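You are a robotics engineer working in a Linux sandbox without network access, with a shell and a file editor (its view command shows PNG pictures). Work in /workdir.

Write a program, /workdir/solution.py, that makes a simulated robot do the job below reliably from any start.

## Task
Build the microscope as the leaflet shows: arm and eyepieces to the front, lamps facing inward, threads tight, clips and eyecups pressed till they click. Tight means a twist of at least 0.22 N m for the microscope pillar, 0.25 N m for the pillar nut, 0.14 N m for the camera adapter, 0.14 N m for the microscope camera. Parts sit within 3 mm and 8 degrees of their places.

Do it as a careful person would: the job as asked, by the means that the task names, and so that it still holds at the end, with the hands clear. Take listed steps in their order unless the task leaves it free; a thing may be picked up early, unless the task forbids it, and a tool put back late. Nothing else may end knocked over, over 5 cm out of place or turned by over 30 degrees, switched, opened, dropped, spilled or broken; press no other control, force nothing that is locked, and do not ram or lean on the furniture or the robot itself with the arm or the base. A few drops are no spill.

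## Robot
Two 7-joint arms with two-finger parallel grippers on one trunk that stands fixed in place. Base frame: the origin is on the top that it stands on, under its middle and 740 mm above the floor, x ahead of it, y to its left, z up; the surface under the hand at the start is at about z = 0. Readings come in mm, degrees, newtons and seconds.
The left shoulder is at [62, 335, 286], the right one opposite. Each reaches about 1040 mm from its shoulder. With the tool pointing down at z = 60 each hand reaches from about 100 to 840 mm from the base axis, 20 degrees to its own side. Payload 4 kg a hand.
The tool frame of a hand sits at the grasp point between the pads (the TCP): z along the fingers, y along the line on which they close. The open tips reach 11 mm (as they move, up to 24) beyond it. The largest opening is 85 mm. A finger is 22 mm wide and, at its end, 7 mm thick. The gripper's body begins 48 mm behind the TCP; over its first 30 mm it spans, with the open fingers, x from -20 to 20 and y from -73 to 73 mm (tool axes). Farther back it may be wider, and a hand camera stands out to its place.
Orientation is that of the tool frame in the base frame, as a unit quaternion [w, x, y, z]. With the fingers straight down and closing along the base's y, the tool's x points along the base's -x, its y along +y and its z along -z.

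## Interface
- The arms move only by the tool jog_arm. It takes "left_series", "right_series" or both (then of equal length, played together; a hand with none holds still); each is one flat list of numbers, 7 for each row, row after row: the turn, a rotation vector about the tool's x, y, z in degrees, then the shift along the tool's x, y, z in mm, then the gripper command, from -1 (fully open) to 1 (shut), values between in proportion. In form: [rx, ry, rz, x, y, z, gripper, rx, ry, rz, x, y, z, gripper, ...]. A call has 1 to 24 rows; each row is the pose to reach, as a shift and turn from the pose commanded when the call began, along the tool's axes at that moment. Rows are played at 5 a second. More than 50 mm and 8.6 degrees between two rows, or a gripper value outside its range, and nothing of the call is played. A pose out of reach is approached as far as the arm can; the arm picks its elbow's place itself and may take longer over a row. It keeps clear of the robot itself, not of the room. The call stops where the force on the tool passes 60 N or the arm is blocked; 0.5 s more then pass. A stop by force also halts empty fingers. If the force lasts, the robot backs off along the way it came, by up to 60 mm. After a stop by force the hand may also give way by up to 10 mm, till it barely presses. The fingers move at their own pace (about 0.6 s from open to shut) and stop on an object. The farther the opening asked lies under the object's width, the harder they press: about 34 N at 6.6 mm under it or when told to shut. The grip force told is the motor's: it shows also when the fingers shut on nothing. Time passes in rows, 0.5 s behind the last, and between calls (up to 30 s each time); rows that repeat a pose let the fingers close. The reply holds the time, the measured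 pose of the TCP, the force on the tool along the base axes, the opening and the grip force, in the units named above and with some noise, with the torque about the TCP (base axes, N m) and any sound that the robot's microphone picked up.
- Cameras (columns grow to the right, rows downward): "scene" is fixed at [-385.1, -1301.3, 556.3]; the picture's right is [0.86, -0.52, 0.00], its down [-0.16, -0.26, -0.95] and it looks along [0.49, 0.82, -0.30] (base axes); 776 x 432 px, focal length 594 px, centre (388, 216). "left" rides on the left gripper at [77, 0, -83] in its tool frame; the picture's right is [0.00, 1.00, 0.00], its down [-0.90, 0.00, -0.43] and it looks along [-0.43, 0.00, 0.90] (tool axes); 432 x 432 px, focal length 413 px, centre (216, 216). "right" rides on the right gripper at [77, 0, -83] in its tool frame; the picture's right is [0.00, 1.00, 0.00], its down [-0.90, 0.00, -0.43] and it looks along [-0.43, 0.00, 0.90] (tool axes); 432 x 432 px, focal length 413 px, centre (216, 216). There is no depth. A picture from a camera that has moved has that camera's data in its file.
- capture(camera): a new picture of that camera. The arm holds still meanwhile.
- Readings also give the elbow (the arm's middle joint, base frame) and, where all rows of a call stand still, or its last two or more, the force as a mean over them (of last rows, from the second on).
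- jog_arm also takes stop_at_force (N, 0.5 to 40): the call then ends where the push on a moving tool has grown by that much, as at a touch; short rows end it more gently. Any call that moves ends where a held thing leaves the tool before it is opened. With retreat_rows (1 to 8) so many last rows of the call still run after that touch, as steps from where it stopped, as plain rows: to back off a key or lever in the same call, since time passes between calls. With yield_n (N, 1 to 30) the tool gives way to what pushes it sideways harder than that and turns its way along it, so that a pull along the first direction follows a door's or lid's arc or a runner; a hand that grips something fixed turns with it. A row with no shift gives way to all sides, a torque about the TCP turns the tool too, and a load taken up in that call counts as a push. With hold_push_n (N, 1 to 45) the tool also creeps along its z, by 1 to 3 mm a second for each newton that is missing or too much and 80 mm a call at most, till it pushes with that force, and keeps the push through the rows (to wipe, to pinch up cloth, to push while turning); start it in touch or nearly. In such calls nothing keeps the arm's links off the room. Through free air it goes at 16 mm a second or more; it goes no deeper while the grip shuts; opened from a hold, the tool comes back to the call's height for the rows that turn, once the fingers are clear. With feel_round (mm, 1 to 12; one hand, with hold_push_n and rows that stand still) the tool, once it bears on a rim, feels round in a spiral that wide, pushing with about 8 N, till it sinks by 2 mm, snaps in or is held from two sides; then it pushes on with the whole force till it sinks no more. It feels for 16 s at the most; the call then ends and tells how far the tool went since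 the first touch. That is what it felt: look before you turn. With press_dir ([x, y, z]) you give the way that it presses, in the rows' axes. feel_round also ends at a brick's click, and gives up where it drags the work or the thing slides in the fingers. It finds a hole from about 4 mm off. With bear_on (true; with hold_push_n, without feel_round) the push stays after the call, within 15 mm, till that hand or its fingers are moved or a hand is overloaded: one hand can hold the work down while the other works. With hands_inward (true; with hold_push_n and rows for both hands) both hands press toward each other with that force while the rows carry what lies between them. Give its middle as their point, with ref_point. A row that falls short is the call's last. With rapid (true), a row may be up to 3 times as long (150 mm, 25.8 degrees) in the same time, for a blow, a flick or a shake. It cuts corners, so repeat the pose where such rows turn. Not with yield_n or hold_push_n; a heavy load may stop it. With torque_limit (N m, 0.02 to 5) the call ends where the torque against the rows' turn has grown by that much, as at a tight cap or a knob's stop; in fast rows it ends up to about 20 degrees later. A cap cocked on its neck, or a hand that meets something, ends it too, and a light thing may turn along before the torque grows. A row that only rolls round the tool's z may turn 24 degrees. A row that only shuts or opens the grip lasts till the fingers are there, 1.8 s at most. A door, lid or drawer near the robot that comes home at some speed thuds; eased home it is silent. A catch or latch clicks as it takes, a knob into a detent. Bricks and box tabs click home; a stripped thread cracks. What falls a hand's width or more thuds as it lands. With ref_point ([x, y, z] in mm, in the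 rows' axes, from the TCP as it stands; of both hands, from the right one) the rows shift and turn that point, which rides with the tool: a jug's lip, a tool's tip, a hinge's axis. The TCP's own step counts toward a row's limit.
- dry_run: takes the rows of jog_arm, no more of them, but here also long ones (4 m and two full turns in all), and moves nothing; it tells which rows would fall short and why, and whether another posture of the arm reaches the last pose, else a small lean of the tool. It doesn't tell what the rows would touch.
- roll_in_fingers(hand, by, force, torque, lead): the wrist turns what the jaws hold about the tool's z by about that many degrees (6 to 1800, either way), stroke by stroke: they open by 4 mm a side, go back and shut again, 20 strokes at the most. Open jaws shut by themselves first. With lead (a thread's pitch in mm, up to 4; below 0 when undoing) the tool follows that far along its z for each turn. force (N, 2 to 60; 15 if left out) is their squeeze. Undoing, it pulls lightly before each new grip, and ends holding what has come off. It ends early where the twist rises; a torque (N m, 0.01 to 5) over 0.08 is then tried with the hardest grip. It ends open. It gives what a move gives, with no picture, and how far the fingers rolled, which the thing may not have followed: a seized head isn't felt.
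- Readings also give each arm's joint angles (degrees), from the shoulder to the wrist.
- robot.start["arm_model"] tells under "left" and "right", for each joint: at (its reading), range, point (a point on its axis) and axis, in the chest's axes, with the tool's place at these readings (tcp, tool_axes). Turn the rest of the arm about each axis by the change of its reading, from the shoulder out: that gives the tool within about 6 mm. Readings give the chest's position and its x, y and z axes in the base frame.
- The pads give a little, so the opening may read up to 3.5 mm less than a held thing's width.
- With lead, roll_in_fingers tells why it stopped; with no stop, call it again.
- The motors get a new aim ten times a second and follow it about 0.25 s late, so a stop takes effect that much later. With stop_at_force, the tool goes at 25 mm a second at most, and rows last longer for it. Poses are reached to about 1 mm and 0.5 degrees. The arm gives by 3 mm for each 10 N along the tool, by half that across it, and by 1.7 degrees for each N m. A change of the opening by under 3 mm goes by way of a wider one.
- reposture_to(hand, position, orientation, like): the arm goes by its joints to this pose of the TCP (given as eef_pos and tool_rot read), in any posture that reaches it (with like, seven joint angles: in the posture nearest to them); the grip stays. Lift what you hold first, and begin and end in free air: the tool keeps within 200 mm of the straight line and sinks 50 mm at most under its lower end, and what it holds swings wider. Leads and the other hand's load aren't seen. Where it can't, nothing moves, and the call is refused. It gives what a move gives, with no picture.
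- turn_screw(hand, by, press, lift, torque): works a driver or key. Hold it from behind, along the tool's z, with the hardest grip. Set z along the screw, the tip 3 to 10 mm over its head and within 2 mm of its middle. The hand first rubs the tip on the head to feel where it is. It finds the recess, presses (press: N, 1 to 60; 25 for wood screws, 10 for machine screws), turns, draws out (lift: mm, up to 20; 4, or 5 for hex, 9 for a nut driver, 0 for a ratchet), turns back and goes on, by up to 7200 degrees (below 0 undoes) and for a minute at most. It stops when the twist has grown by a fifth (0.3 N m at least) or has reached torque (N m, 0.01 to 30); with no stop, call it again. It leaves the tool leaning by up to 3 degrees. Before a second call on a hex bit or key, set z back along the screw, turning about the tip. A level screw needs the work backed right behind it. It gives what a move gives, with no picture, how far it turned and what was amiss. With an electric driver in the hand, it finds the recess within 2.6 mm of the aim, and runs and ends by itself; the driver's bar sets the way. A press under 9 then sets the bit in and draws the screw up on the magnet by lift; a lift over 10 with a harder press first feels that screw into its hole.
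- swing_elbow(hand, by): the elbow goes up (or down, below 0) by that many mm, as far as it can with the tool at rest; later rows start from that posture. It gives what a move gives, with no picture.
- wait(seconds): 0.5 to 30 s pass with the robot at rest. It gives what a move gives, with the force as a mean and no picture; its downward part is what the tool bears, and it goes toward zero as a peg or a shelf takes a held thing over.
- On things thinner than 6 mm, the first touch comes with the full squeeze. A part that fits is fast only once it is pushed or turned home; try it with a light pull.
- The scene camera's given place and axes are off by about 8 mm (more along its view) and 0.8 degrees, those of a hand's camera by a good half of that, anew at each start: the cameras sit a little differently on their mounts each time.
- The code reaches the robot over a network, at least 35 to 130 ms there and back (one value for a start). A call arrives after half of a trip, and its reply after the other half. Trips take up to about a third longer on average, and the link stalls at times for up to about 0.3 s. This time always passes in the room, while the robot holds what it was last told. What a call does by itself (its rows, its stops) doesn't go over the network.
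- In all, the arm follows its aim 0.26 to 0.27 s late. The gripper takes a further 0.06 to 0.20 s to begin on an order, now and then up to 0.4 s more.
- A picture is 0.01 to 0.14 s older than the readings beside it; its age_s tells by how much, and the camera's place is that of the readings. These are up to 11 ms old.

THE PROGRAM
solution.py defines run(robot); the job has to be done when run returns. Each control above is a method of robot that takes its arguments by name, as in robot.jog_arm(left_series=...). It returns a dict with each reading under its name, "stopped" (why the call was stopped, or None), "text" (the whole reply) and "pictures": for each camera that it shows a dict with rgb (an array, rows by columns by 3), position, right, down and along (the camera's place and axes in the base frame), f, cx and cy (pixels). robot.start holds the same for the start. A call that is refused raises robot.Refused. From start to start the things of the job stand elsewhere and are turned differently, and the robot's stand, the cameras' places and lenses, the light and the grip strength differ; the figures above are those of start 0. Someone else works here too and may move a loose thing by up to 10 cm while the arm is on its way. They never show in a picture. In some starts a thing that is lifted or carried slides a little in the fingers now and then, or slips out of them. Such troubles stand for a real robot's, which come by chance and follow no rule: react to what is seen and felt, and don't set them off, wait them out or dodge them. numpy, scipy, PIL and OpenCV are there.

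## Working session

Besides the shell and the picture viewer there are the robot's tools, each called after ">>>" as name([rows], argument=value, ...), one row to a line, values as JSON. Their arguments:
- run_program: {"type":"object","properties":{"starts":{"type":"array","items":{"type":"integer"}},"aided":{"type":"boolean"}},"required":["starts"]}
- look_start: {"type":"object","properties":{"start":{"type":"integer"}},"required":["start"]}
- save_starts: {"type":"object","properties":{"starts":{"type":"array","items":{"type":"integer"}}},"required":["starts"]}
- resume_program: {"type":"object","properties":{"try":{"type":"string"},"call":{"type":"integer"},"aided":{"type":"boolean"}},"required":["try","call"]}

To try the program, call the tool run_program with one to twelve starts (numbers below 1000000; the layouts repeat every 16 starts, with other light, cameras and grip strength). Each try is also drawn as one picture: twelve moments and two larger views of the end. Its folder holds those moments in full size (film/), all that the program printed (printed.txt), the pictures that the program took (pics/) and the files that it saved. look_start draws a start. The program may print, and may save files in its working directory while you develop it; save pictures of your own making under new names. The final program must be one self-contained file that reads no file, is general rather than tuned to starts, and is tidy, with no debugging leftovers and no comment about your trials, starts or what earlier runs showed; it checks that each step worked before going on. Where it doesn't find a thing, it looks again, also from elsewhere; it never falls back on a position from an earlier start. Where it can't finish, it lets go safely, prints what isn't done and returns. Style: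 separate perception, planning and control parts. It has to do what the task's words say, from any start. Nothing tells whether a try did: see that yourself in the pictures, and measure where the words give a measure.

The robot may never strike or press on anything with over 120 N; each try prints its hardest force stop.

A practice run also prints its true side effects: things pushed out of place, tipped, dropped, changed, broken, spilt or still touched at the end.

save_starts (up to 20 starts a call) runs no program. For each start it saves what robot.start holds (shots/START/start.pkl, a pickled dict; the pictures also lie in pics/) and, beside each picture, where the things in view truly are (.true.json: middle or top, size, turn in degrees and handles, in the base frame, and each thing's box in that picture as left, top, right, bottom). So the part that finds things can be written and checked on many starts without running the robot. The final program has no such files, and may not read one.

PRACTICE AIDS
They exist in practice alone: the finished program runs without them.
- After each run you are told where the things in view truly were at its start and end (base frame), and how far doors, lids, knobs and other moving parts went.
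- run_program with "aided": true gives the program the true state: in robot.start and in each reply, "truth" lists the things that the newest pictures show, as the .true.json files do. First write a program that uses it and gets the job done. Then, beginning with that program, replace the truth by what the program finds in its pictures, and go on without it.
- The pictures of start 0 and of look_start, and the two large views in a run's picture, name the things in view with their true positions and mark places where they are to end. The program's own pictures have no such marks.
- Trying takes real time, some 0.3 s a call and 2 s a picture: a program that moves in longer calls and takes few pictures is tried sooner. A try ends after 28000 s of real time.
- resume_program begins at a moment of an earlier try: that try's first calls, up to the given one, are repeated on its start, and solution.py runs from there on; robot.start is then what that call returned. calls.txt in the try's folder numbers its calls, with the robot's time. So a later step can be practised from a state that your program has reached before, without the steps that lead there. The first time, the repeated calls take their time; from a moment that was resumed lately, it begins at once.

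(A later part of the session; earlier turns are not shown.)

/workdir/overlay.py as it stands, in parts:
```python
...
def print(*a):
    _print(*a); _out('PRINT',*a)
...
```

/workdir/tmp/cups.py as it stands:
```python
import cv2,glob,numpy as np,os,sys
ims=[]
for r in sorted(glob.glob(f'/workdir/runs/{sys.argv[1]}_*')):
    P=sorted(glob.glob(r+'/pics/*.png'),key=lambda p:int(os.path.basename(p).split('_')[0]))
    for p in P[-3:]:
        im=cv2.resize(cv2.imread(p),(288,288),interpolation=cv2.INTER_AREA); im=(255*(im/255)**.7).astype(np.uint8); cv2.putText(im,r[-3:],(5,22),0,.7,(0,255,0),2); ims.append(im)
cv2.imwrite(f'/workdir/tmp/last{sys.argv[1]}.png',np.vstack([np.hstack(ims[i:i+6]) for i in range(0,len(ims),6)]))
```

>>> run_program(starts=[147,148,149,150,151,152,153,154,155,156,158,159], aided=false)

```text
start 147: the program ran to its end; ended at 2023 s after 1502 calls; force stops 0; side effects: none; picture: runs/042_start147/film.png
truly, at the start (base frame, mm): microscope base middle [338.0, -516.0, 21.0], turned -90.0 degrees; stage disc middle [206.0, -179.0, 16.0], turned -98.0 degrees; side lamp middle [333.0, -199.0, 45.0], turned -91.0 degrees; side lamp middle [403.0, -200.0, 45.0], turned -91.0 degrees; riser sleeve middle [491.0, -551.0, 52.0], turned -101.0 degrees; focus arm middle [408.0, -355.0, 30.0], turned -89.0 degrees; pillar collar middle [518.0, -145.0, 10.0], turned -68.0 degrees; zoom body middle [109.0, -516.0, 50.0], turned 64.0 degrees; viewing head middle [96.0, -764.0, 40.0], turned -37.0 degrees; relay lens middle [202.0, -518.0, 13.0], turned 69.0 degrees; eyepiece middle [189.0, -593.0, 26.0], turned -74.0 degrees; eyepiece middle [195.0, -735.0, 26.0], turned -103.0 degrees; stage clip middle [199.0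, -247.0, 17.0], turned -98.0 degrees; stage clip middle [193.0, -289.0, 17.0], turned -98.0 degrees; microscope pillar middle [579.0, -401.0, 106.0], turned 158.0 degrees; pillar nut middle [205.0, -383.0, 10.0], turned 96.0 degrees
truly, at the end (base frame, mm): microscope base middle [338.0, -516.0, 21.0], turned -90.0 degrees; stage disc middle [318.0, -516.0, 24.0], turned 172.0 degrees; side lamp middle [319.0, -460.0, 61.0], turned -90.0 degrees; side lamp middle [319.0, -572.0, 61.0], turned 90.0 degrees; riser sleeve middle [413.0, -516.0, 88.0], turned -101.0 degrees; focus arm middle [363.0, -517.0, 170.0], turned -89.0 degrees; pillar collar middle [414.0, -516.0, 210.0], turned -69.0 degrees; zoom body middle [319.0, -517.0, 158.0], turned 139.0 degrees; viewing head middle [304.0, -518.0, 237.0], turned -90.0 degrees; eyepiece middle [269.0, -549.0, 268.0], turned -125.0 degrees; stage clip middle [346.0, -494.0, 31.0], turned -90.0 degrees; stage clip middle [346.0, -538.0, 31.0], turned -89.0 degrees; microscope pillar middle [413.0, -516.0, 126.0], turned 77.0 degrees; pillar nut middle [413.0, -516.0, 230.0], turned 71.0 degrees; camera adapter middle [329.0, -517.0, 275.0], turned -156.0 degrees; microscope camera middle [328.0, -517.0, 314.0], turned -87.0 degrees
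The microscope is built.

start 148: the program ran to its end; ended at 2517 s after 1861 calls; force stops 0; side effects: none; picture: runs/042_start148/film.png
truly, at the start (base frame, mm): microscope base middle [324.0, -408.0, 21.0], turned -93.0 degrees; stage disc middle [288.0, -58.0, 16.0], turned -82.0 degrees; side lamp middle [540.0, -212.0, 45.0], turned -109.0 degrees; side lamp middle [606.0, -236.0, 45.0], turned -109.0 degrees; riser sleeve middle [584.0, -127.0, 52.0], turned 99.0 degrees; focus arm middle [397.0, -249.0, 30.0], turned -90.0 degrees; pillar collar middle [541.0, -23.0, 10.0], turned -147.0 degrees; zoom body middle [107.0, -725.0, 50.0], turned 32.0 degrees; viewing head middle [339.0, -576.0, 40.0], turned -88.0 degrees; relay lens middle [100.0, -432.0, 13.0], turned 108.0 degrees; eyepiece middle [253.0, -560.0, 26.0], turned -86.0 degrees; eyepiece middle [261.0, -668.0, 26.0], turned -100.0 degrees; stage clip middle [300.0, -125.0, 17.0], turned -82.0 degrees; stage clip middle [306.0, -166.0, 17.0], turned -82.0 degrees; microscope pillar middle [473.0, -499.0, 106.0], turned 8.0 degrees; pillar nut middle [237.0, -261.0, 10.0], turned 163.0 degrees
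truly, at the end (base frame, mm): microscope base middle [324.0, -408.0, 21.0], turned -93.0 degrees; stage disc middle [305.0, -407.0, 24.0], turned -149.0 degrees; side lamp middle [307.0, -351.0, 61.0], turned -93.0 degrees; side lamp middle [302.0, -463.0, 61.0], turned 87.0 degrees; riser sleeve middle [399.0, -411.0, 88.0], turned 66.0 degrees; focus arm middle [348.0, -410.0, 170.0], turned -91.0 degrees; pillar collar middle [399.0, -412.0, 210.0], turned -151.0 degrees; zoom body middle [305.0, -409.0, 158.0], turned -113.0 degrees; viewing head middle [289.0, -409.0, 237.0], turned -93.0 degrees; eyepiece middle [253.0, -438.0, 268.0], turned -92.0 degrees; stage clip middle [334.0, -386.0, 31.0], turned -94.0 degrees; stage clip middle [331.0, -430.0, 31.0], turned -93.0 degrees; microscope pillar middle [399.0, -412.0, 126.0], turned 149.0 degrees; pillar nut middle [399.0, -412.0, 230.0], turned 92.0 degrees; camera adapter middle [314.0, -410.0, 275.0], turned 17.0 degrees; microscope camera middle [314.0, -410.0, 314.0], turned -179.0 degrees
The lamp has slid in the fingers by 2 mm and 3 degrees.
Trying to fit the pillar nut: the fingers missed the nut.
Trying to fit the pillar nut: the nut is not where it seemed to be.
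Trying to fit the zoom body: the part has slipped out of the fingers.
The zoom has slid in the fingers by 4 mm and 3 degrees.
The camera has slid in the fingers by 4 mm and 1 degrees.
The microscope is built.

start 149: the program ran to its end; ended at 2519 s after 1795 calls; force stops 0; side effects: none; picture: runs/042_start149/film.png
truly, at the start (base frame, mm): microscope base middle [346.0, -354.0, 21.0], turned -92.0 degrees; stage disc middle [212.0, -56.0, 16.0], turned -126.0 degrees; side lamp middle [373.0, -48.0, 45.0], turned -91.0 degrees; side lamp middle [443.0, -49.0, 45.0], turned -91.0 degrees; riser sleeve middle [300.0, -542.0, 52.0], turned -91.0 degrees; focus arm middle [397.0, -199.0, 30.0], turned -90.0 degrees; pillar collar middle [566.0, -177.0, 10.0], turned 102.0 degrees; zoom body middle [133.0, -502.0, 50.0], turned 149.0 degrees; viewing head middle [393.0, -539.0, 40.0], turned 178.0 degrees; relay lens middle [267.0, -490.0, 13.0], turned 62.0 degrees; eyepiece middle [226.0, -553.0, 26.0], turned -101.0 degrees; eyepiece middle [188.0, -624.0, 26.0], turned -126.0 degrees; stage clip middle [174.0, -112.0, 17.0], turned -126.0 degrees; stage clip middle [175.0, -145.0, 9.0], turned 53.0 degrees; microscope pillar middle [588.0, -51.0, 106.0], turned 36.0 degrees; pillar nut middle [161.0, -358.0, 10.0], turned 137.0 degrees
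truly, at the end (base frame, mm): microscope base middle [347.0, -354.0, 21.0], turned -92.0 degrees; stage disc middle [328.0, -353.0, 24.0], turned 158.0 degrees; side lamp middle [326.0, -410.0, 61.0], turned 88.0 degrees; side lamp middle [329.0, -297.0, 61.0], turned -92.0 degrees; riser sleeve middle [422.0, -356.0, 88.0], turned 97.0 degrees; focus arm middle [371.0, -355.0, 170.0], turned -92.0 degrees; pillar collar middle [422.0, -356.0, 210.0], turned 35.0 degrees; zoom body middle [327.0, -353.0, 158.0], turned -152.0 degrees; viewing head middle [312.0, -353.0, 237.0], turned -92.0 degrees; eyepiece middle [276.0, -383.0, 268.0], turned -146.0 degrees; stage clip middle [355.0, -332.0, 31.0], turned -91.0 degrees; stage clip middle [354.0, -376.0, 31.0], turned -92.0 degrees; microscope pillar middle [422.0, -356.0, 126.0], turned -95.0 degrees; pillar nut middle [422.0, -356.0, 230.0], turned -75.0 degrees; microscope camera middle [337.0, -353.0, 314.0], turned 88.0 degrees; eyecup middle [255.0, -382.0, 288.0], turned -49.0 degrees
The microscope is built.

start 150: the program ran to its end; ended at 2272 s after 1665 calls; force stops 0; side effects: none; picture: runs/042_start150/film.png
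truly, at the start (base frame, mm): microscope base middle [363.0, -16.0, 21.0], turned -91.0 degrees; stage disc middle [214.0, 316.0, 16.0], turned -71.0 degrees; side lamp middle [469.0, 264.0, 45.0], turned -92.0 degrees; side lamp middle [539.0, 261.0, 45.0], turned -92.0 degrees; riser sleeve middle [268.0, 143.0, 52.0], turned 59.0 degrees; focus arm middle [393.0, 146.0, 30.0], turned -93.0 degrees; pillar collar middle [118.0, 48.0, 10.0], turned -37.0 degrees; zoom body middle [144.0, -42.0, 50.0], turned 143.0 degrees; viewing head middle [381.0, -181.0, 40.0], turned -91.0 degrees; relay lens middle [135.0, -178.0, 13.0], turned -97.0 degrees; eyepiece middle [281.0, -179.0, 26.0], turned -117.0 degrees; eyepiece middle [237.0, -336.0, 26.0], turned -71.0 degrees; stage clip middle [238.0, 252.0, 17.0], turned -71.0 degrees; stage clip middle [251.0, 212.0, 17.0], turned -71.0 degrees; microscope pillar middle [520.0, 165.0, 106.0], turned 62.0 degrees; pillar nut middle [345.0, 242.0, 10.0], turned -114.0 degrees
truly, at the end (base frame, mm): microscope base middle [363.0, -16.0, 21.0], turned -91.0 degrees; side lamp middle [345.0, 41.0, 61.0], turned -91.0 degrees; side lamp middle [342.0, -72.0, 61.0], turned 89.0 degrees; focus arm middle [387.0, -16.0, 170.0], turned -91.0 degrees; pillar collar middle [438.0, -17.0, 210.0], turned -105.0 degrees; zoom body middle [344.0, -15.0, 158.0], turned -159.0 degrees; viewing head middle [328.0, -15.0, 237.0], turned -91.0 degrees; eyepiece middle [294.0, 16.0, 268.0], turned -138.0 degrees; eyepiece middle [293.0, -46.0, 268.0], turned -91.0 degrees; pillar nut middle [438.0, -17.0, 230.0], turned -173.0 degrees; camera adapter middle [353.0, -15.0, 275.0], turned 74.0 degrees; microscope camera middle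 [353.0, -15.0, 314.0], turned -88.0 degrees; eyecup middle [272.0, -45.0, 288.0], turned -115.0 degrees; eyecup middle [273.0, 17.0, 288.0], turned 12.0 degrees; blue staff t-shirt middle [209.0, -698.0, 42.0]; pink customer phone middle [388.0, 635.0, 77.0], turned -90.0 degrees
The sleeve has slid in the fingers by 1 mm and 4 degrees.
The head has slid in the fingers by 5 mm and 2 degrees.
Trying to fit the camera: the part has slipped out of the fingers.
The camera has slid in the fingers by 5 mm and 1 degrees.
The eyepiece has slid in the fingers by 4 mm and 1 degrees.
The microscope is built.

start 151: the program ran to its end; ended at 2096 s after 1529 calls; force stops 0; side effects: none; picture: runs/042_start151/film.png
truly, at the start (base frame, mm): microscope base middle [288.0, -416.0, 21.0], turned -90.0 degrees; side lamp middle [363.0, -142.0, 45.0], turned -90.0 degrees; side lamp middle [433.0, -142.0, 45.0], turned -90.0 degrees; riser sleeve middle [433.0, -472.0, 52.0], turned -81.0 degrees; focus arm middle [355.0, -252.0, 30.0], turned -88.0 degrees; pillar collar middle [547.0, -88.0, 10.0], turned -93.0 degrees; zoom body middle [377.0, -774.0, 50.0], turned -39.0 degrees; viewing head middle [300.0, -575.0, 40.0], turned -85.0 degrees; relay lens middle [422.0, -685.0, 13.0], turned -124.0 degrees; eyepiece middle [184.0, -542.0, 26.0], turned -114.0 degrees; eyepiece middle [188.0, -652.0, 26.0], turned -61.0 degrees; stage clip middle [122.0, -166.0, 17.0], turned -63.0 degrees; stage clip middle [177.0, -232.0, 5.0], turned 68.0 degrees; microscope pillar middle [447.0, -362.0, 106.0], turned -82.0 degrees; pillar nut middle [522.0, -168.0, 10.0], turned -157.0 degrees; camera adapter middle [36.0, -480.0, 22.0], turned -13.0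 degrees
truly, at the end (base frame, mm): microscope base middle [288.0, -416.0, 21.0], turned -90.0 degrees; stage disc middle [268.0, -415.0, 24.0], turned -16.0 degrees; side lamp middle [269.0, -360.0, 61.0], turned -90.0 degrees; side lamp middle [269.0, -472.0, 61.0], turned 90.0 degrees; riser sleeve middle [363.0, -416.0, 88.0], turned -65.0 degrees; focus arm middle [312.0, -417.0, 170.0], turned -89.0 degrees; pillar collar middle [363.0, -416.0, 210.0], turned -94.0 degrees; zoom body middle [269.0, -418.0, 158.0], turned 50.0 degrees; viewing head middle [253.0, -418.0, 237.0], turned -90.0 degrees; eyepiece middle [218.0, -449.0, 268.0], turned -21.0 degrees; stage clip middle [296.0, -394.0, 31.0], turned -91.0 degrees; stage clip middle [296.0, -438.0, 31.0], turned -90.0 degrees; microscope pillar middle [363.0, -416.0, 126.0], turned -72.0 degrees; pillar nut middle [363.0, -416.0, 230.0], turned 178.0 degrees; camera adapter middle [278.0, -417.0, 275.0], turned 85.0 degrees; microscope camera middle [278.0, -417.0, 314.0], turned 3.0 degrees
Trying to fit the pillar: a part has been moved.
The microscope is built.

start 152: the program ran to its end; ended at 2469 s after 1749 calls; force stops 0; side effects: none; picture: runs/042_start152/film.png
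truly, at the start (base frame, mm): microscope base middle [279.0, -564.0, 21.0], turned -96.0 degrees; stage disc middle [207.0, -212.0, 16.0], turned -94.0 degrees; side lamp middle [479.0, -368.0, 45.0], turned -89.0 degrees; side lamp middle [549.0, -366.0, 45.0], turned -89.0 degrees; riser sleeve middle [439.0, -653.0, 52.0], turned 78.0 degrees; focus arm middle [347.0, -399.0, 30.0], turned -90.0 degrees; pillar collar middle [546.0, -240.0, 10.0], turned 174.0 degrees; zoom body middle [27.0, -634.0, 50.0], turned 24.0 degrees; viewing head middle [329.0, -734.0, 40.0], turned 2.0 degrees; relay lens middle [205.0, -880.0, 13.0], turned 71.0 degrees; eyepiece middle [243.0, -770.0, 26.0], turned -77.0 degrees; eyepiece middle [274.0, -901.0, 26.0], turned -54.0 degrees; stage clip middle [189.0, -265.0, 9.0], turned -150.0 degrees; stage clip middle [202.0, -322.0, 17.0], turned -94.0 degrees; microscope pillar middle [448.0, -535.0, 106.0], turned -93.0 degrees; camera adapter middle [76.0, -842.0, 22.0], turned 58.0 degrees
truly, at the end (base frame, mm): microscope base middle [279.0, -564.0, 21.0], turned -96.0 degrees; stage disc middle [259.0, -562.0, 24.0], turned 50.0 degrees; side lamp middle [265.0, -506.0, 61.0], turned -96.0 degrees; side lamp middle [253.0, -618.0, 61.0], turned 84.0 degrees; riser sleeve middle [354.0, -573.0, 88.0], turned 96.0 degrees; focus arm middle [302.0, -569.0, 170.0], turned -95.0 degrees; pillar collar middle [353.0, -572.0, 210.0], turned 163.0 degrees; zoom body middle [259.0, -565.0, 158.0], turned 93.0 degrees; viewing head middle [243.0, -562.0, 237.0], turned -96.0 degrees; eyepiece middle [205.0, -589.0, 268.0], turned -98.0 degrees; stage clip middle [284.0, -587.0, 31.0], turned -95.0 degrees; stage clip middle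 [289.0, -544.0, 31.0], turned -96.0 degrees; microscope pillar middle [353.0, -573.0, 126.0], turned 12.0 degrees; pillar nut middle [353.0, -573.0, 230.0], turned -41.0 degrees; camera adapter middle [268.0, -565.0, 275.0], turned 90.0 degrees; microscope camera middle [268.0, -565.0, 314.0], turned 177.0 degrees
Trying to fit the second clip: a part has been moved.
Trying to fit the second eyecup: the fingers missed the eyecup.
Trying to fit the second eyecup: the eyecup is not where it seemed to be.
The microscope is built.

start 153: the program ran to its end; ended at 2386 s after 1696 calls; force stops 0; side effects: none; picture: runs/042_start153/film.png
truly, at the start (base frame, mm): microscope base middle [151.0, -173.0, 21.0], turned 91.0 degrees; stage disc middle [230.0, 109.0, 16.0], turned -86.0 degrees; side lamp middle [421.0, 109.0, 13.0], turned 77.0 degrees; side lamp middle [445.0, 121.0, 45.0], turned -82.0 degrees; riser sleeve middle [338.0, -276.0, 52.0], turned 3.0 degrees; focus arm middle [395.0, -62.0, 30.0], turned -84.0 degrees; pillar collar middle [562.0, -71.0, 10.0], turned -12.0 degrees; zoom body middle [171.0, -503.0, 50.0], turned -40.0 degrees; viewing head middle [355.0, -383.0, 40.0], turned -66.0 degrees; relay lens middle [454.0, -324.0, 13.0], turned -86.0 degrees; eyepiece middle [252.0, -400.0, 26.0], turned -92.0 degrees; stage clip middle [236.0, 41.0, 17.0], turned -86.0 degrees; stage clip middle [254.0, -6.0, 17.0], turned -14.0 degrees; microscope pillar middle [404.0, -220.0, 106.0], turned -88.0 degrees; pillar nut middle [563.0, 74.0, 10.0], turned -118.0 degrees; camera adapter middle [338.0, -541.0, 22.0], turned 88.0 degrees
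truly, at the end (base frame, mm): microscope base middle [151.0, -173.0, 21.0], turned 91.0 degrees; stage disc middle [171.0, -172.0, 24.0], turned -115.0 degrees; side lamp middle [170.0, -116.0, 61.0], turned -89.0 degrees; side lamp middle [173.0, -229.0, 61.0], turned 91.0 degrees; focus arm middle [128.0, -174.0, 170.0], turned 91.0 degrees; pillar collar middle [76.0, -175.0, 210.0], turned -103.0 degrees; zoom body middle [172.0, -174.0, 158.0], turned 6.0 degrees; viewing head middle [187.0, -173.0, 237.0], turned 93.0 degrees; eyepiece middle [221.0, -140.0, 268.0], turned -10.0 degrees; eyepiece middle [224.0, -202.0, 268.0], turned -52.0 degrees; stage clip middle [143.0, -151.0, 31.0], turned 91.0 degrees; stage clip middle [144.0, -196.0, 31.0], turned 90.0 degrees; pillar nut middle [77.0, -175.0, 230.0], turned -146.0 degrees; camera adapter middle [162.0, -174.0, 275.0], turned 96.0 degrees; microscope camera middle [162.0, -174.0, 314.0], turned -175.0 degrees; eyecup middle [244.0, -201.0, 288.0], turned 179.0 degrees
Trying to fit the pillar: the pillar does not get tight.
The microscope is built.

start 154: the program ran to its end; ended at 2222 s after 1665 calls; force stops 0; side effects: none; picture: runs/042_start154/film.png
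truly, at the start (base frame, mm): microscope base middle [311.0, -415.0, 21.0], turned -93.0 degrees; stage disc middle [234.0, -108.0, 16.0], turned -64.0 degrees; side lamp middle [406.0, -133.0, 13.0], turned 121.0 degrees; side lamp middle [463.0, -101.0, 45.0], turned -63.0 degrees; riser sleeve middle [472.0, -381.0, 52.0], turned -1.0 degrees; focus arm middle [418.0, -251.0, 30.0], turned -90.0 degrees; pillar collar middle [558.0, -288.0, 10.0], turned 50.0 degrees; zoom body middle [483.0, -666.0, 50.0], turned 100.0 degrees; viewing head middle [355.0, -576.0, 40.0], turned -89.0 degrees; relay lens middle [258.0, -628.0, 13.0], turned 166.0 degrees; eyepiece middle [220.0, -553.0, 26.0], turned -72.0 degrees; eyepiece middle [183.0, -692.0, 26.0], turned -61.0 degrees; stage clip middle [265.0, -168.0, 17.0], turned -64.0 degrees; stage clip middle [283.0, -206.0, 17.0], turned -64.0 degrees; microscope pillar middle [469.0, -502.0, 106.0], turned -59.0 degrees; pillar nut middle [566.0, -135.0, 10.0], turned -135.0 degrees
truly, at the end (base frame, mm): microscope base middle [311.0, -415.0, 21.0], turned -94.0 degrees; stage disc middle [290.0, -414.0, 24.0], turned -143.0 degrees; side lamp middle [288.0, -470.0, 61.0], turned 86.0 degrees; side lamp middle [294.0, -358.0, 61.0], turned -94.0 degrees; riser sleeve middle [385.0, -420.0, 88.0], turned 160.0 degrees; focus arm middle [334.0, -417.0, 170.0], turned -92.0 degrees; pillar collar middle [385.0, -420.0, 210.0], turned -28.0 degrees; zoom body middle [290.0, -416.0, 158.0], turned 154.0 degrees; viewing head middle [275.0, -415.0, 237.0], turned -93.0 degrees; eyepiece middle [238.0, -444.0, 268.0], turned -127.0 degrees; stage clip middle [320.0, -394.0, 31.0], turned -94.0 degrees; stage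 clip middle [317.0, -438.0, 31.0], turned -94.0 degrees; microscope pillar middle [386.0, -420.0, 126.0], turned 38.0 degrees; pillar nut middle [385.0, -420.0, 230.0], turned 135.0 degrees; camera adapter middle [300.0, -417.0, 275.0], turned 62.0 degrees; microscope camera middle [300.0, -417.0, 314.0], turned -1.0 degrees
Trying to fit the focus arm: the part has slipped out of the fingers.
The arm has slid in the fingers by 9 mm and 3 degrees.
Trying to fit the zoom body: the fingers missed the zoom.
The eyecup has slid in the fingers by 4 mm and 3 degrees.
The microscope is built.

start 155: the program ran to its end; ended at 2453 s after 1772 calls; force stops 0; side effects: none; picture: runs/042_start155/film.png
truly, at the start (base frame, mm): microscope base middle [338.0, -16.0, 21.0], turned -90.0 degrees; stage disc middle [141.0, 234.0, 16.0], turned -78.0 degrees; side lamp middle [450.0, 262.0, 45.0], turned -91.0 degrees; side lamp middle [520.0, 261.0, 45.0], turned -91.0 degrees; riser sleeve middle [585.0, 152.0, 52.0], turned -143.0 degrees; focus arm middle [430.0, 144.0, 30.0], turned -89.0 degrees; zoom body middle [101.0, 45.0, 50.0], turned 72.0 degrees; viewing head middle [382.0, -176.0, 40.0], turned -90.0 degrees; relay lens middle [332.0, -361.0, 13.0], turned -167.0 degrees; eyepiece middle [222.0, -148.0, 26.0], turned -114.0 degrees; eyepiece middle [233.0, -316.0, 26.0], turned -77.0 degrees; microscope pillar middle [485.0, -209.0, 106.0], turned -33.0 degrees; camera adapter middle [453.0, -342.0, 22.0], turned -110.0 degrees; microscope camera middle [175.0, -215.0, 23.0], turned 163.0 degrees; eyecup middle [322.0, -264.0, 9.0], turned -110.0 degrees; eyecup middle [417.0, -281.0, 9.0], turned -89.0 degrees
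truly, at the end (base frame, mm): microscope base middle [338.0, -16.0, 21.0], turned -90.0 degrees; stage disc middle [319.0, -16.0, 24.0], turned -104.0 degrees; side lamp middle [318.0, -72.0, 61.0], turned 90.0 degrees; side lamp middle [318.0, 40.0, 61.0], turned -90.0 degrees; riser sleeve middle [413.0, -16.0, 88.0], turned -160.0 degrees; focus arm middle [362.0, -15.0, 170.0], turned -91.0 degrees; pillar collar middle [413.0, -16.0, 210.0], turned 154.0 degrees; zoom body middle [319.0, -16.0, 158.0], turned 42.0 degrees; viewing head middle [303.0, -15.0, 237.0], turned -90.0 degrees; eyepiece middle [268.0, 16.0, 268.0], turned -134.0 degrees; eyepiece middle [268.0, -46.0, 268.0], turned -92.0 degrees; microscope pillar middle [413.0, -16.0, 126.0], turned 110.0 degrees; pillar nut middle [413.0, -16.0, 230.0], turned -165.0 degrees; camera adapter middle [328.0, -15.0, 275.0], turned -38.0 degrees; microscope camera middle [328.0, -15.0, 314.0], turned 93.0 degrees; eyecup middle [247.0, 16.0, 288.0], turned -130.0 degrees
Trying to fit the stage disc: the disc has slipped out of the fingers.
Trying to fit the stage disc: the fingers missed the disc.
Trying to fit the stage disc: the disc is not where it seemed to be.
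The disc has slid in the fingers by 1 mm and 0 degrees.
Trying to fit the collar: the part has slipped out of the fingers.
The eyepiece has slid in the fingers by 8 mm and 7 degrees.
The microscope is built.

start 156: the program ran to its end; ended at 3046 s after 2085 calls; force stops 0; side effects: none; picture: runs/042_start156/film.png
truly, at the start (base frame, mm): microscope base middle [319.0, -21.0, 21.0], turned -90.0 degrees; stage disc middle [205.0, 230.0, 16.0], turned -79.0 degrees; side lamp middle [401.0, 261.0, 45.0], turned -88.0 degrees; side lamp middle [413.0, 300.0, 13.0], turned -134.0 degrees; riser sleeve middle [468.0, -116.0, 52.0], turned -150.0 degrees; focus arm middle [386.0, 140.0, 30.0], turned -95.0 degrees; pillar collar middle [325.0, 265.0, 10.0], turned 157.0 degrees; zoom body middle [98.0, -162.0, 50.0], turned -105.0 degrees; viewing head middle [381.0, -175.0, 40.0], turned -89.0 degrees; eyepiece middle [204.0, -206.0, 26.0], turned -59.0 degrees; eyepiece middle [261.0, -274.0, 26.0], turned -177.0 degrees; stage clip middle [219.0, 164.0, 17.0], turned -79.0 degrees; microscope pillar middle [463.0, 40.0, 106.0], turned -87.0 degrees; pillar nut middle [618.0, 271.0, 10.0], turned 129.0 degrees; camera adapter middle [471.0, -224.0, 22.0], turned 49.0 degrees; microscope camera middle [370.0, -352.0, 23.0], turned -88.0 degrees
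truly, at the end (base frame, mm): microscope base middle [319.0, -21.0, 21.0], turned -90.0 degrees; stage disc middle [299.0, -21.0, 24.0], turned -89.0 degrees; side lamp middle [299.0, 36.0, 61.0], turned -90.0 degrees; side lamp middle [299.0, -77.0, 61.0], turned 90.0 degrees; riser sleeve middle [394.0, -21.0, 88.0], turned -140.0 degrees; focus arm middle [342.0, -20.0, 170.0], turned -91.0 degrees; pillar collar middle [394.0, -20.0, 210.0], turned 121.0 degrees; zoom body middle [299.0, -20.0, 158.0], turned -90.0 degrees; viewing head middle [283.0, -20.0, 237.0], turned -90.0 degrees; eyepiece middle [248.0, 10.0, 268.0], turned -88.0 degrees; eyepiece middle [249.0, -51.0, 268.0], turned 122.0 degrees; stage clip middle [327.0, 1.0, 31.0], turned -90.0 degrees; stage clip middle [327.0, -43.0, 31.0], turned -90.0 degrees; microscope pillar middle [394.0, -20.0, 126.0], turned -171.0 degrees; pillar nut middle [394.0, -20.0, 230.0], turned -67.0 degrees; camera adapter middle [308.0, -20.0, 275.0], turned 118.0 degrees
Trying to fit the stage disc: the disc has slipped out of the fingers.
Trying to fit the stage disc: the fingers missed the disc.
The head has slid in the fingers by 4 mm and 3 degrees.
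Trying to fit the viewing head: the head sits badly in the fingers.
The head has slid in the fingers by 3 mm and 1 degrees.
Trying to fit the viewing head: the head sits badly in the fingers.
Trying to fit the second eyepiece: a part has been moved.
The microscope is built.

start 158: the program ran to its end; ended at 2347 s after 1739 calls; force stops 0; side effects: none; picture: runs/042_start158/film.png
truly, at the start (base frame, mm): microscope base middle [288.0, -316.0, 21.0], turned -90.0 degrees; stage disc middle [108.0, 6.0, 16.0], turned -96.0 degrees; side lamp middle [389.0, -1.0, 45.0], turned -99.0 degrees; riser sleeve middle [433.0, -398.0, 52.0], turned 86.0 degrees; focus arm middle [364.0, -157.0, 30.0], turned -90.0 degrees; pillar collar middle [473.0, -44.0, 10.0], turned -156.0 degrees; zoom body middle [127.0, -425.0, 50.0], turned 111.0 degrees; viewing head middle [379.0, -497.0, 40.0], turned -178.0 degrees; relay lens middle [258.0, -626.0, 13.0], turned 13.0 degrees; eyepiece middle [168.0, -511.0, 26.0], turned -102.0 degrees; eyepiece middle [261.0, -520.0, 26.0], turned -60.0 degrees; stage clip middle [151.0, -57.0, 5.0], turned 158.0 degrees; stage clip middle [98.0, -104.0, 17.0], turned -96.0 degrees; microscope pillar middle [511.0, -165.0, 106.0], turned 34.0 degrees; camera adapter middle [-7.0, -477.0, 22.0], turned 14.0 degrees; microscope camera middle [419.0, -600.0, 23.0], turned -86.0 degrees
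truly, at the end (base frame, mm): microscope base middle [288.0, -316.0, 21.0], turned -90.0 degrees; stage disc middle [268.0, -316.0, 24.0], turned -154.0 degrees; side lamp middle [268.0, -372.0, 61.0], turned 90.0 degrees; side lamp middle [269.0, -260.0, 61.0], turned -90.0 degrees; riser sleeve middle [363.0, -315.0, 88.0], turned -71.0 degrees; focus arm middle [312.0, -316.0, 170.0], turned -90.0 degrees; pillar collar middle [363.0, -316.0, 210.0], turned -163.0 degrees; zoom body middle [269.0, -315.0, 158.0], turned -101.0 degrees; viewing head middle [253.0, -315.0, 237.0], turned -90.0 degrees; eyepiece middle [218.0, -346.0, 268.0], turned -154.0 degrees; eyepiece middle [218.0, -284.0, 268.0], turned 70.0 degrees; stage clip middle [296.0, -338.0, 31.0], turned -89.0 degrees; stage clip middle [296.0, -294.0, 31.0], turned -90.0 degrees; microscope pillar middle [363.0, -316.0, 126.0], turned 38.0 degrees; pillar nut middle [363.0, -316.0, 230.0], turned -150.0 degrees; camera adapter middle [278.0, -315.0, 275.0], turned 19.0 degrees
The microscope is built.

start 159: the program ran to its end; ended at 2248 s after 1602 calls; force stops 0; side effects: none; picture: runs/042_start159/film.png
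truly, at the start (base frame, mm): microscope base middle [350.0, -15.0, 21.0], turned -92.0 degrees; stage disc middle [257.0, 237.0, 16.0], turned -88.0 degrees; side lamp middle [359.0, 301.0, 45.0], turned -81.0 degrees; side lamp middle [428.0, 312.0, 45.0], turned -81.0 degrees; riser sleeve middle [520.0, 150.0, 52.0], turned -75.0 degrees; focus arm middle [397.0, 150.0, 30.0], turned -91.0 degrees; pillar collar middle [567.0, 277.0, 10.0], turned 166.0 degrees; viewing head middle [337.0, -183.0, 40.0], turned -107.0 degrees; relay lens middle [274.0, -292.0, 13.0], turned -70.0 degrees; eyepiece middle [239.0, -153.0, 26.0], turned -67.0 degrees; eyepiece middle [204.0, -305.0, 26.0], turned -166.0 degrees; stage clip middle [262.0, 169.0, 17.0], turned -88.0 degrees; stage clip middle [264.0, 127.0, 17.0], turned -88.0 degrees; microscope pillar middle [177.0, -67.0, 106.0], turned -115.0 degrees; camera adapter middle [371.0, -348.0, 22.0], turned 163.0 degrees; microscope camera middle [254.0, -392.0, 23.0], turned 96.0 degrees
truly, at the end (base frame, mm): microscope base middle [351.0, -14.0, 21.0], turned -92.0 degrees; stage disc middle [331.0, -14.0, 24.0], turned -104.0 degrees; side lamp middle [329.0, -70.0, 61.0], turned 88.0 degrees; side lamp middle [333.0, 42.0, 61.0], turned -92.0 degrees; riser sleeve middle [426.0, -17.0, 88.0], turned -94.0 degrees; focus arm middle [374.0, -15.0, 170.0], turned -93.0 degrees; pillar collar middle [425.0, -17.0, 210.0], turned -142.0 degrees; zoom body middle [330.0, -12.0, 158.0], turned -54.0 degrees; viewing head middle [315.0, -12.0, 237.0], turned -91.0 degrees; eyepiece middle [279.0, -42.0, 268.0], turned -109.0 degrees; eyepiece middle [280.0, 20.0, 268.0], turned 124.0 degrees; stage clip middle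 [358.0, -36.0, 31.0], turned -93.0 degrees; stage clip middle [359.0, 8.0, 31.0], turned -93.0 degrees; microscope pillar middle [425.0, -17.0, 126.0], turned -79.0 degrees; pillar nut middle [425.0, -17.0, 230.0], turned -165.0 degrees; camera adapter middle [340.0, -12.0, 275.0], turned -173.0 degrees
Trying to fit the collar: the collar has slipped out of the fingers.
Trying to fit the pillar nut: the fingers missed the nut.
Trying to fit the pillar nut: the nut is not where it seemed to be.
The nut has slid in the fingers by 5 mm and 0 degrees.
Trying to fit the pillar nut: the nut sits badly in the fingers.
The eyepiece has slid in the fingers by 3 mm and 1 degrees.
The microscope is built.
```

```bash
cd /workdir && cp solution.py tmp/solution_run042.py && python3 tmp/cups.py 042; python3 - <<'E'
import numpy as np
# start: base yaw, disc xy, zoom xy, arm yaw, head yaw, pillar xy, head xy
d={147:(-90,(318,-516),(319,-517),-89,-90,(413,-516),(304,-518)),
148:(-93,(305,-407),(305,-409),-91,-93,(399,-412),(289,-409)),
149:(-92,(328,-353),(327,-353),-92,-92,(422,-356),(312,-353)),
150:(-91,(343.5,-15.5),(344,-15),-91,-91,(438,-17),(328,-15)),
151:(-90,(268,-415),(269,-418),-89,-90,(363,-416),(253,-418)),
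152:(-96,(259,-562),(259,-565),-95,-96,(353,-573),(243,-562)),
153:(91,(171,-172),(172,-174),91,93,(77,-175),(187,-173)),
154:(-94,(290,-414),(290,-416),-92,-93,(386,-420),(275,-415)),
155:(-90,(319,-16),(319,-16),-91,-90,(413,-16),(303,-15)),
156:(-90,(299,-21),(299,-20),-91,-90,(394,-20),(283,-20)),
158:(-90,(268,-316),(269,-315),-90,-90,(363,-316),(253,-315)),
159:(-92,(331,-14),(330,-12),-93,-91,(425,-17),(315,-12))}
for k,(b,di,z,a,h,p,hd) in d.items():
    print(k,'arm',a-b,'head',h-b,'zoom-disc %.1f'%np.hypot(z[0]-di[0],z[1]-di[1]))
E
ls runs/042_start153; cat runs/042_start153/printed.txt; grep -n -i "roll_in" runs/042_start153/calls.txt | head -20; head -5 runs/042_start153/calls.txt
```

```text
147 arm 1 head 0 zoom-disc 1.4
148 arm 2 head 0 zoom-disc 2.0
149 arm 0 head 0 zoom-disc 1.0
150 arm 0 head 0 zoom-disc 0.7
151 arm 1 head 0 zoom-disc 3.2
152 arm 1 head 0 zoom-disc 3.0
153 arm 0 head 2 zoom-disc 2.2
154 arm 2 head 1 zoom-disc 2.0
155 arm -1 head 0 zoom-disc 0.0
156 arm -1 head 0 zoom-disc 1.0
158 arm 0 head 0 zoom-disc 1.4
159 arm -1 head 1 zoom-disc 2.2
calls.txt
film
film.png
pics
printed.txt
solution.py
Trying to fit the pillar: the pillar does not get tight.
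The microscope is built.
1 1.2 s jog_arm
2 2.0 s jog_arm
3 10.1 s reposture_to
4 11.7 s jog_arm
5 12.8 s wait
```

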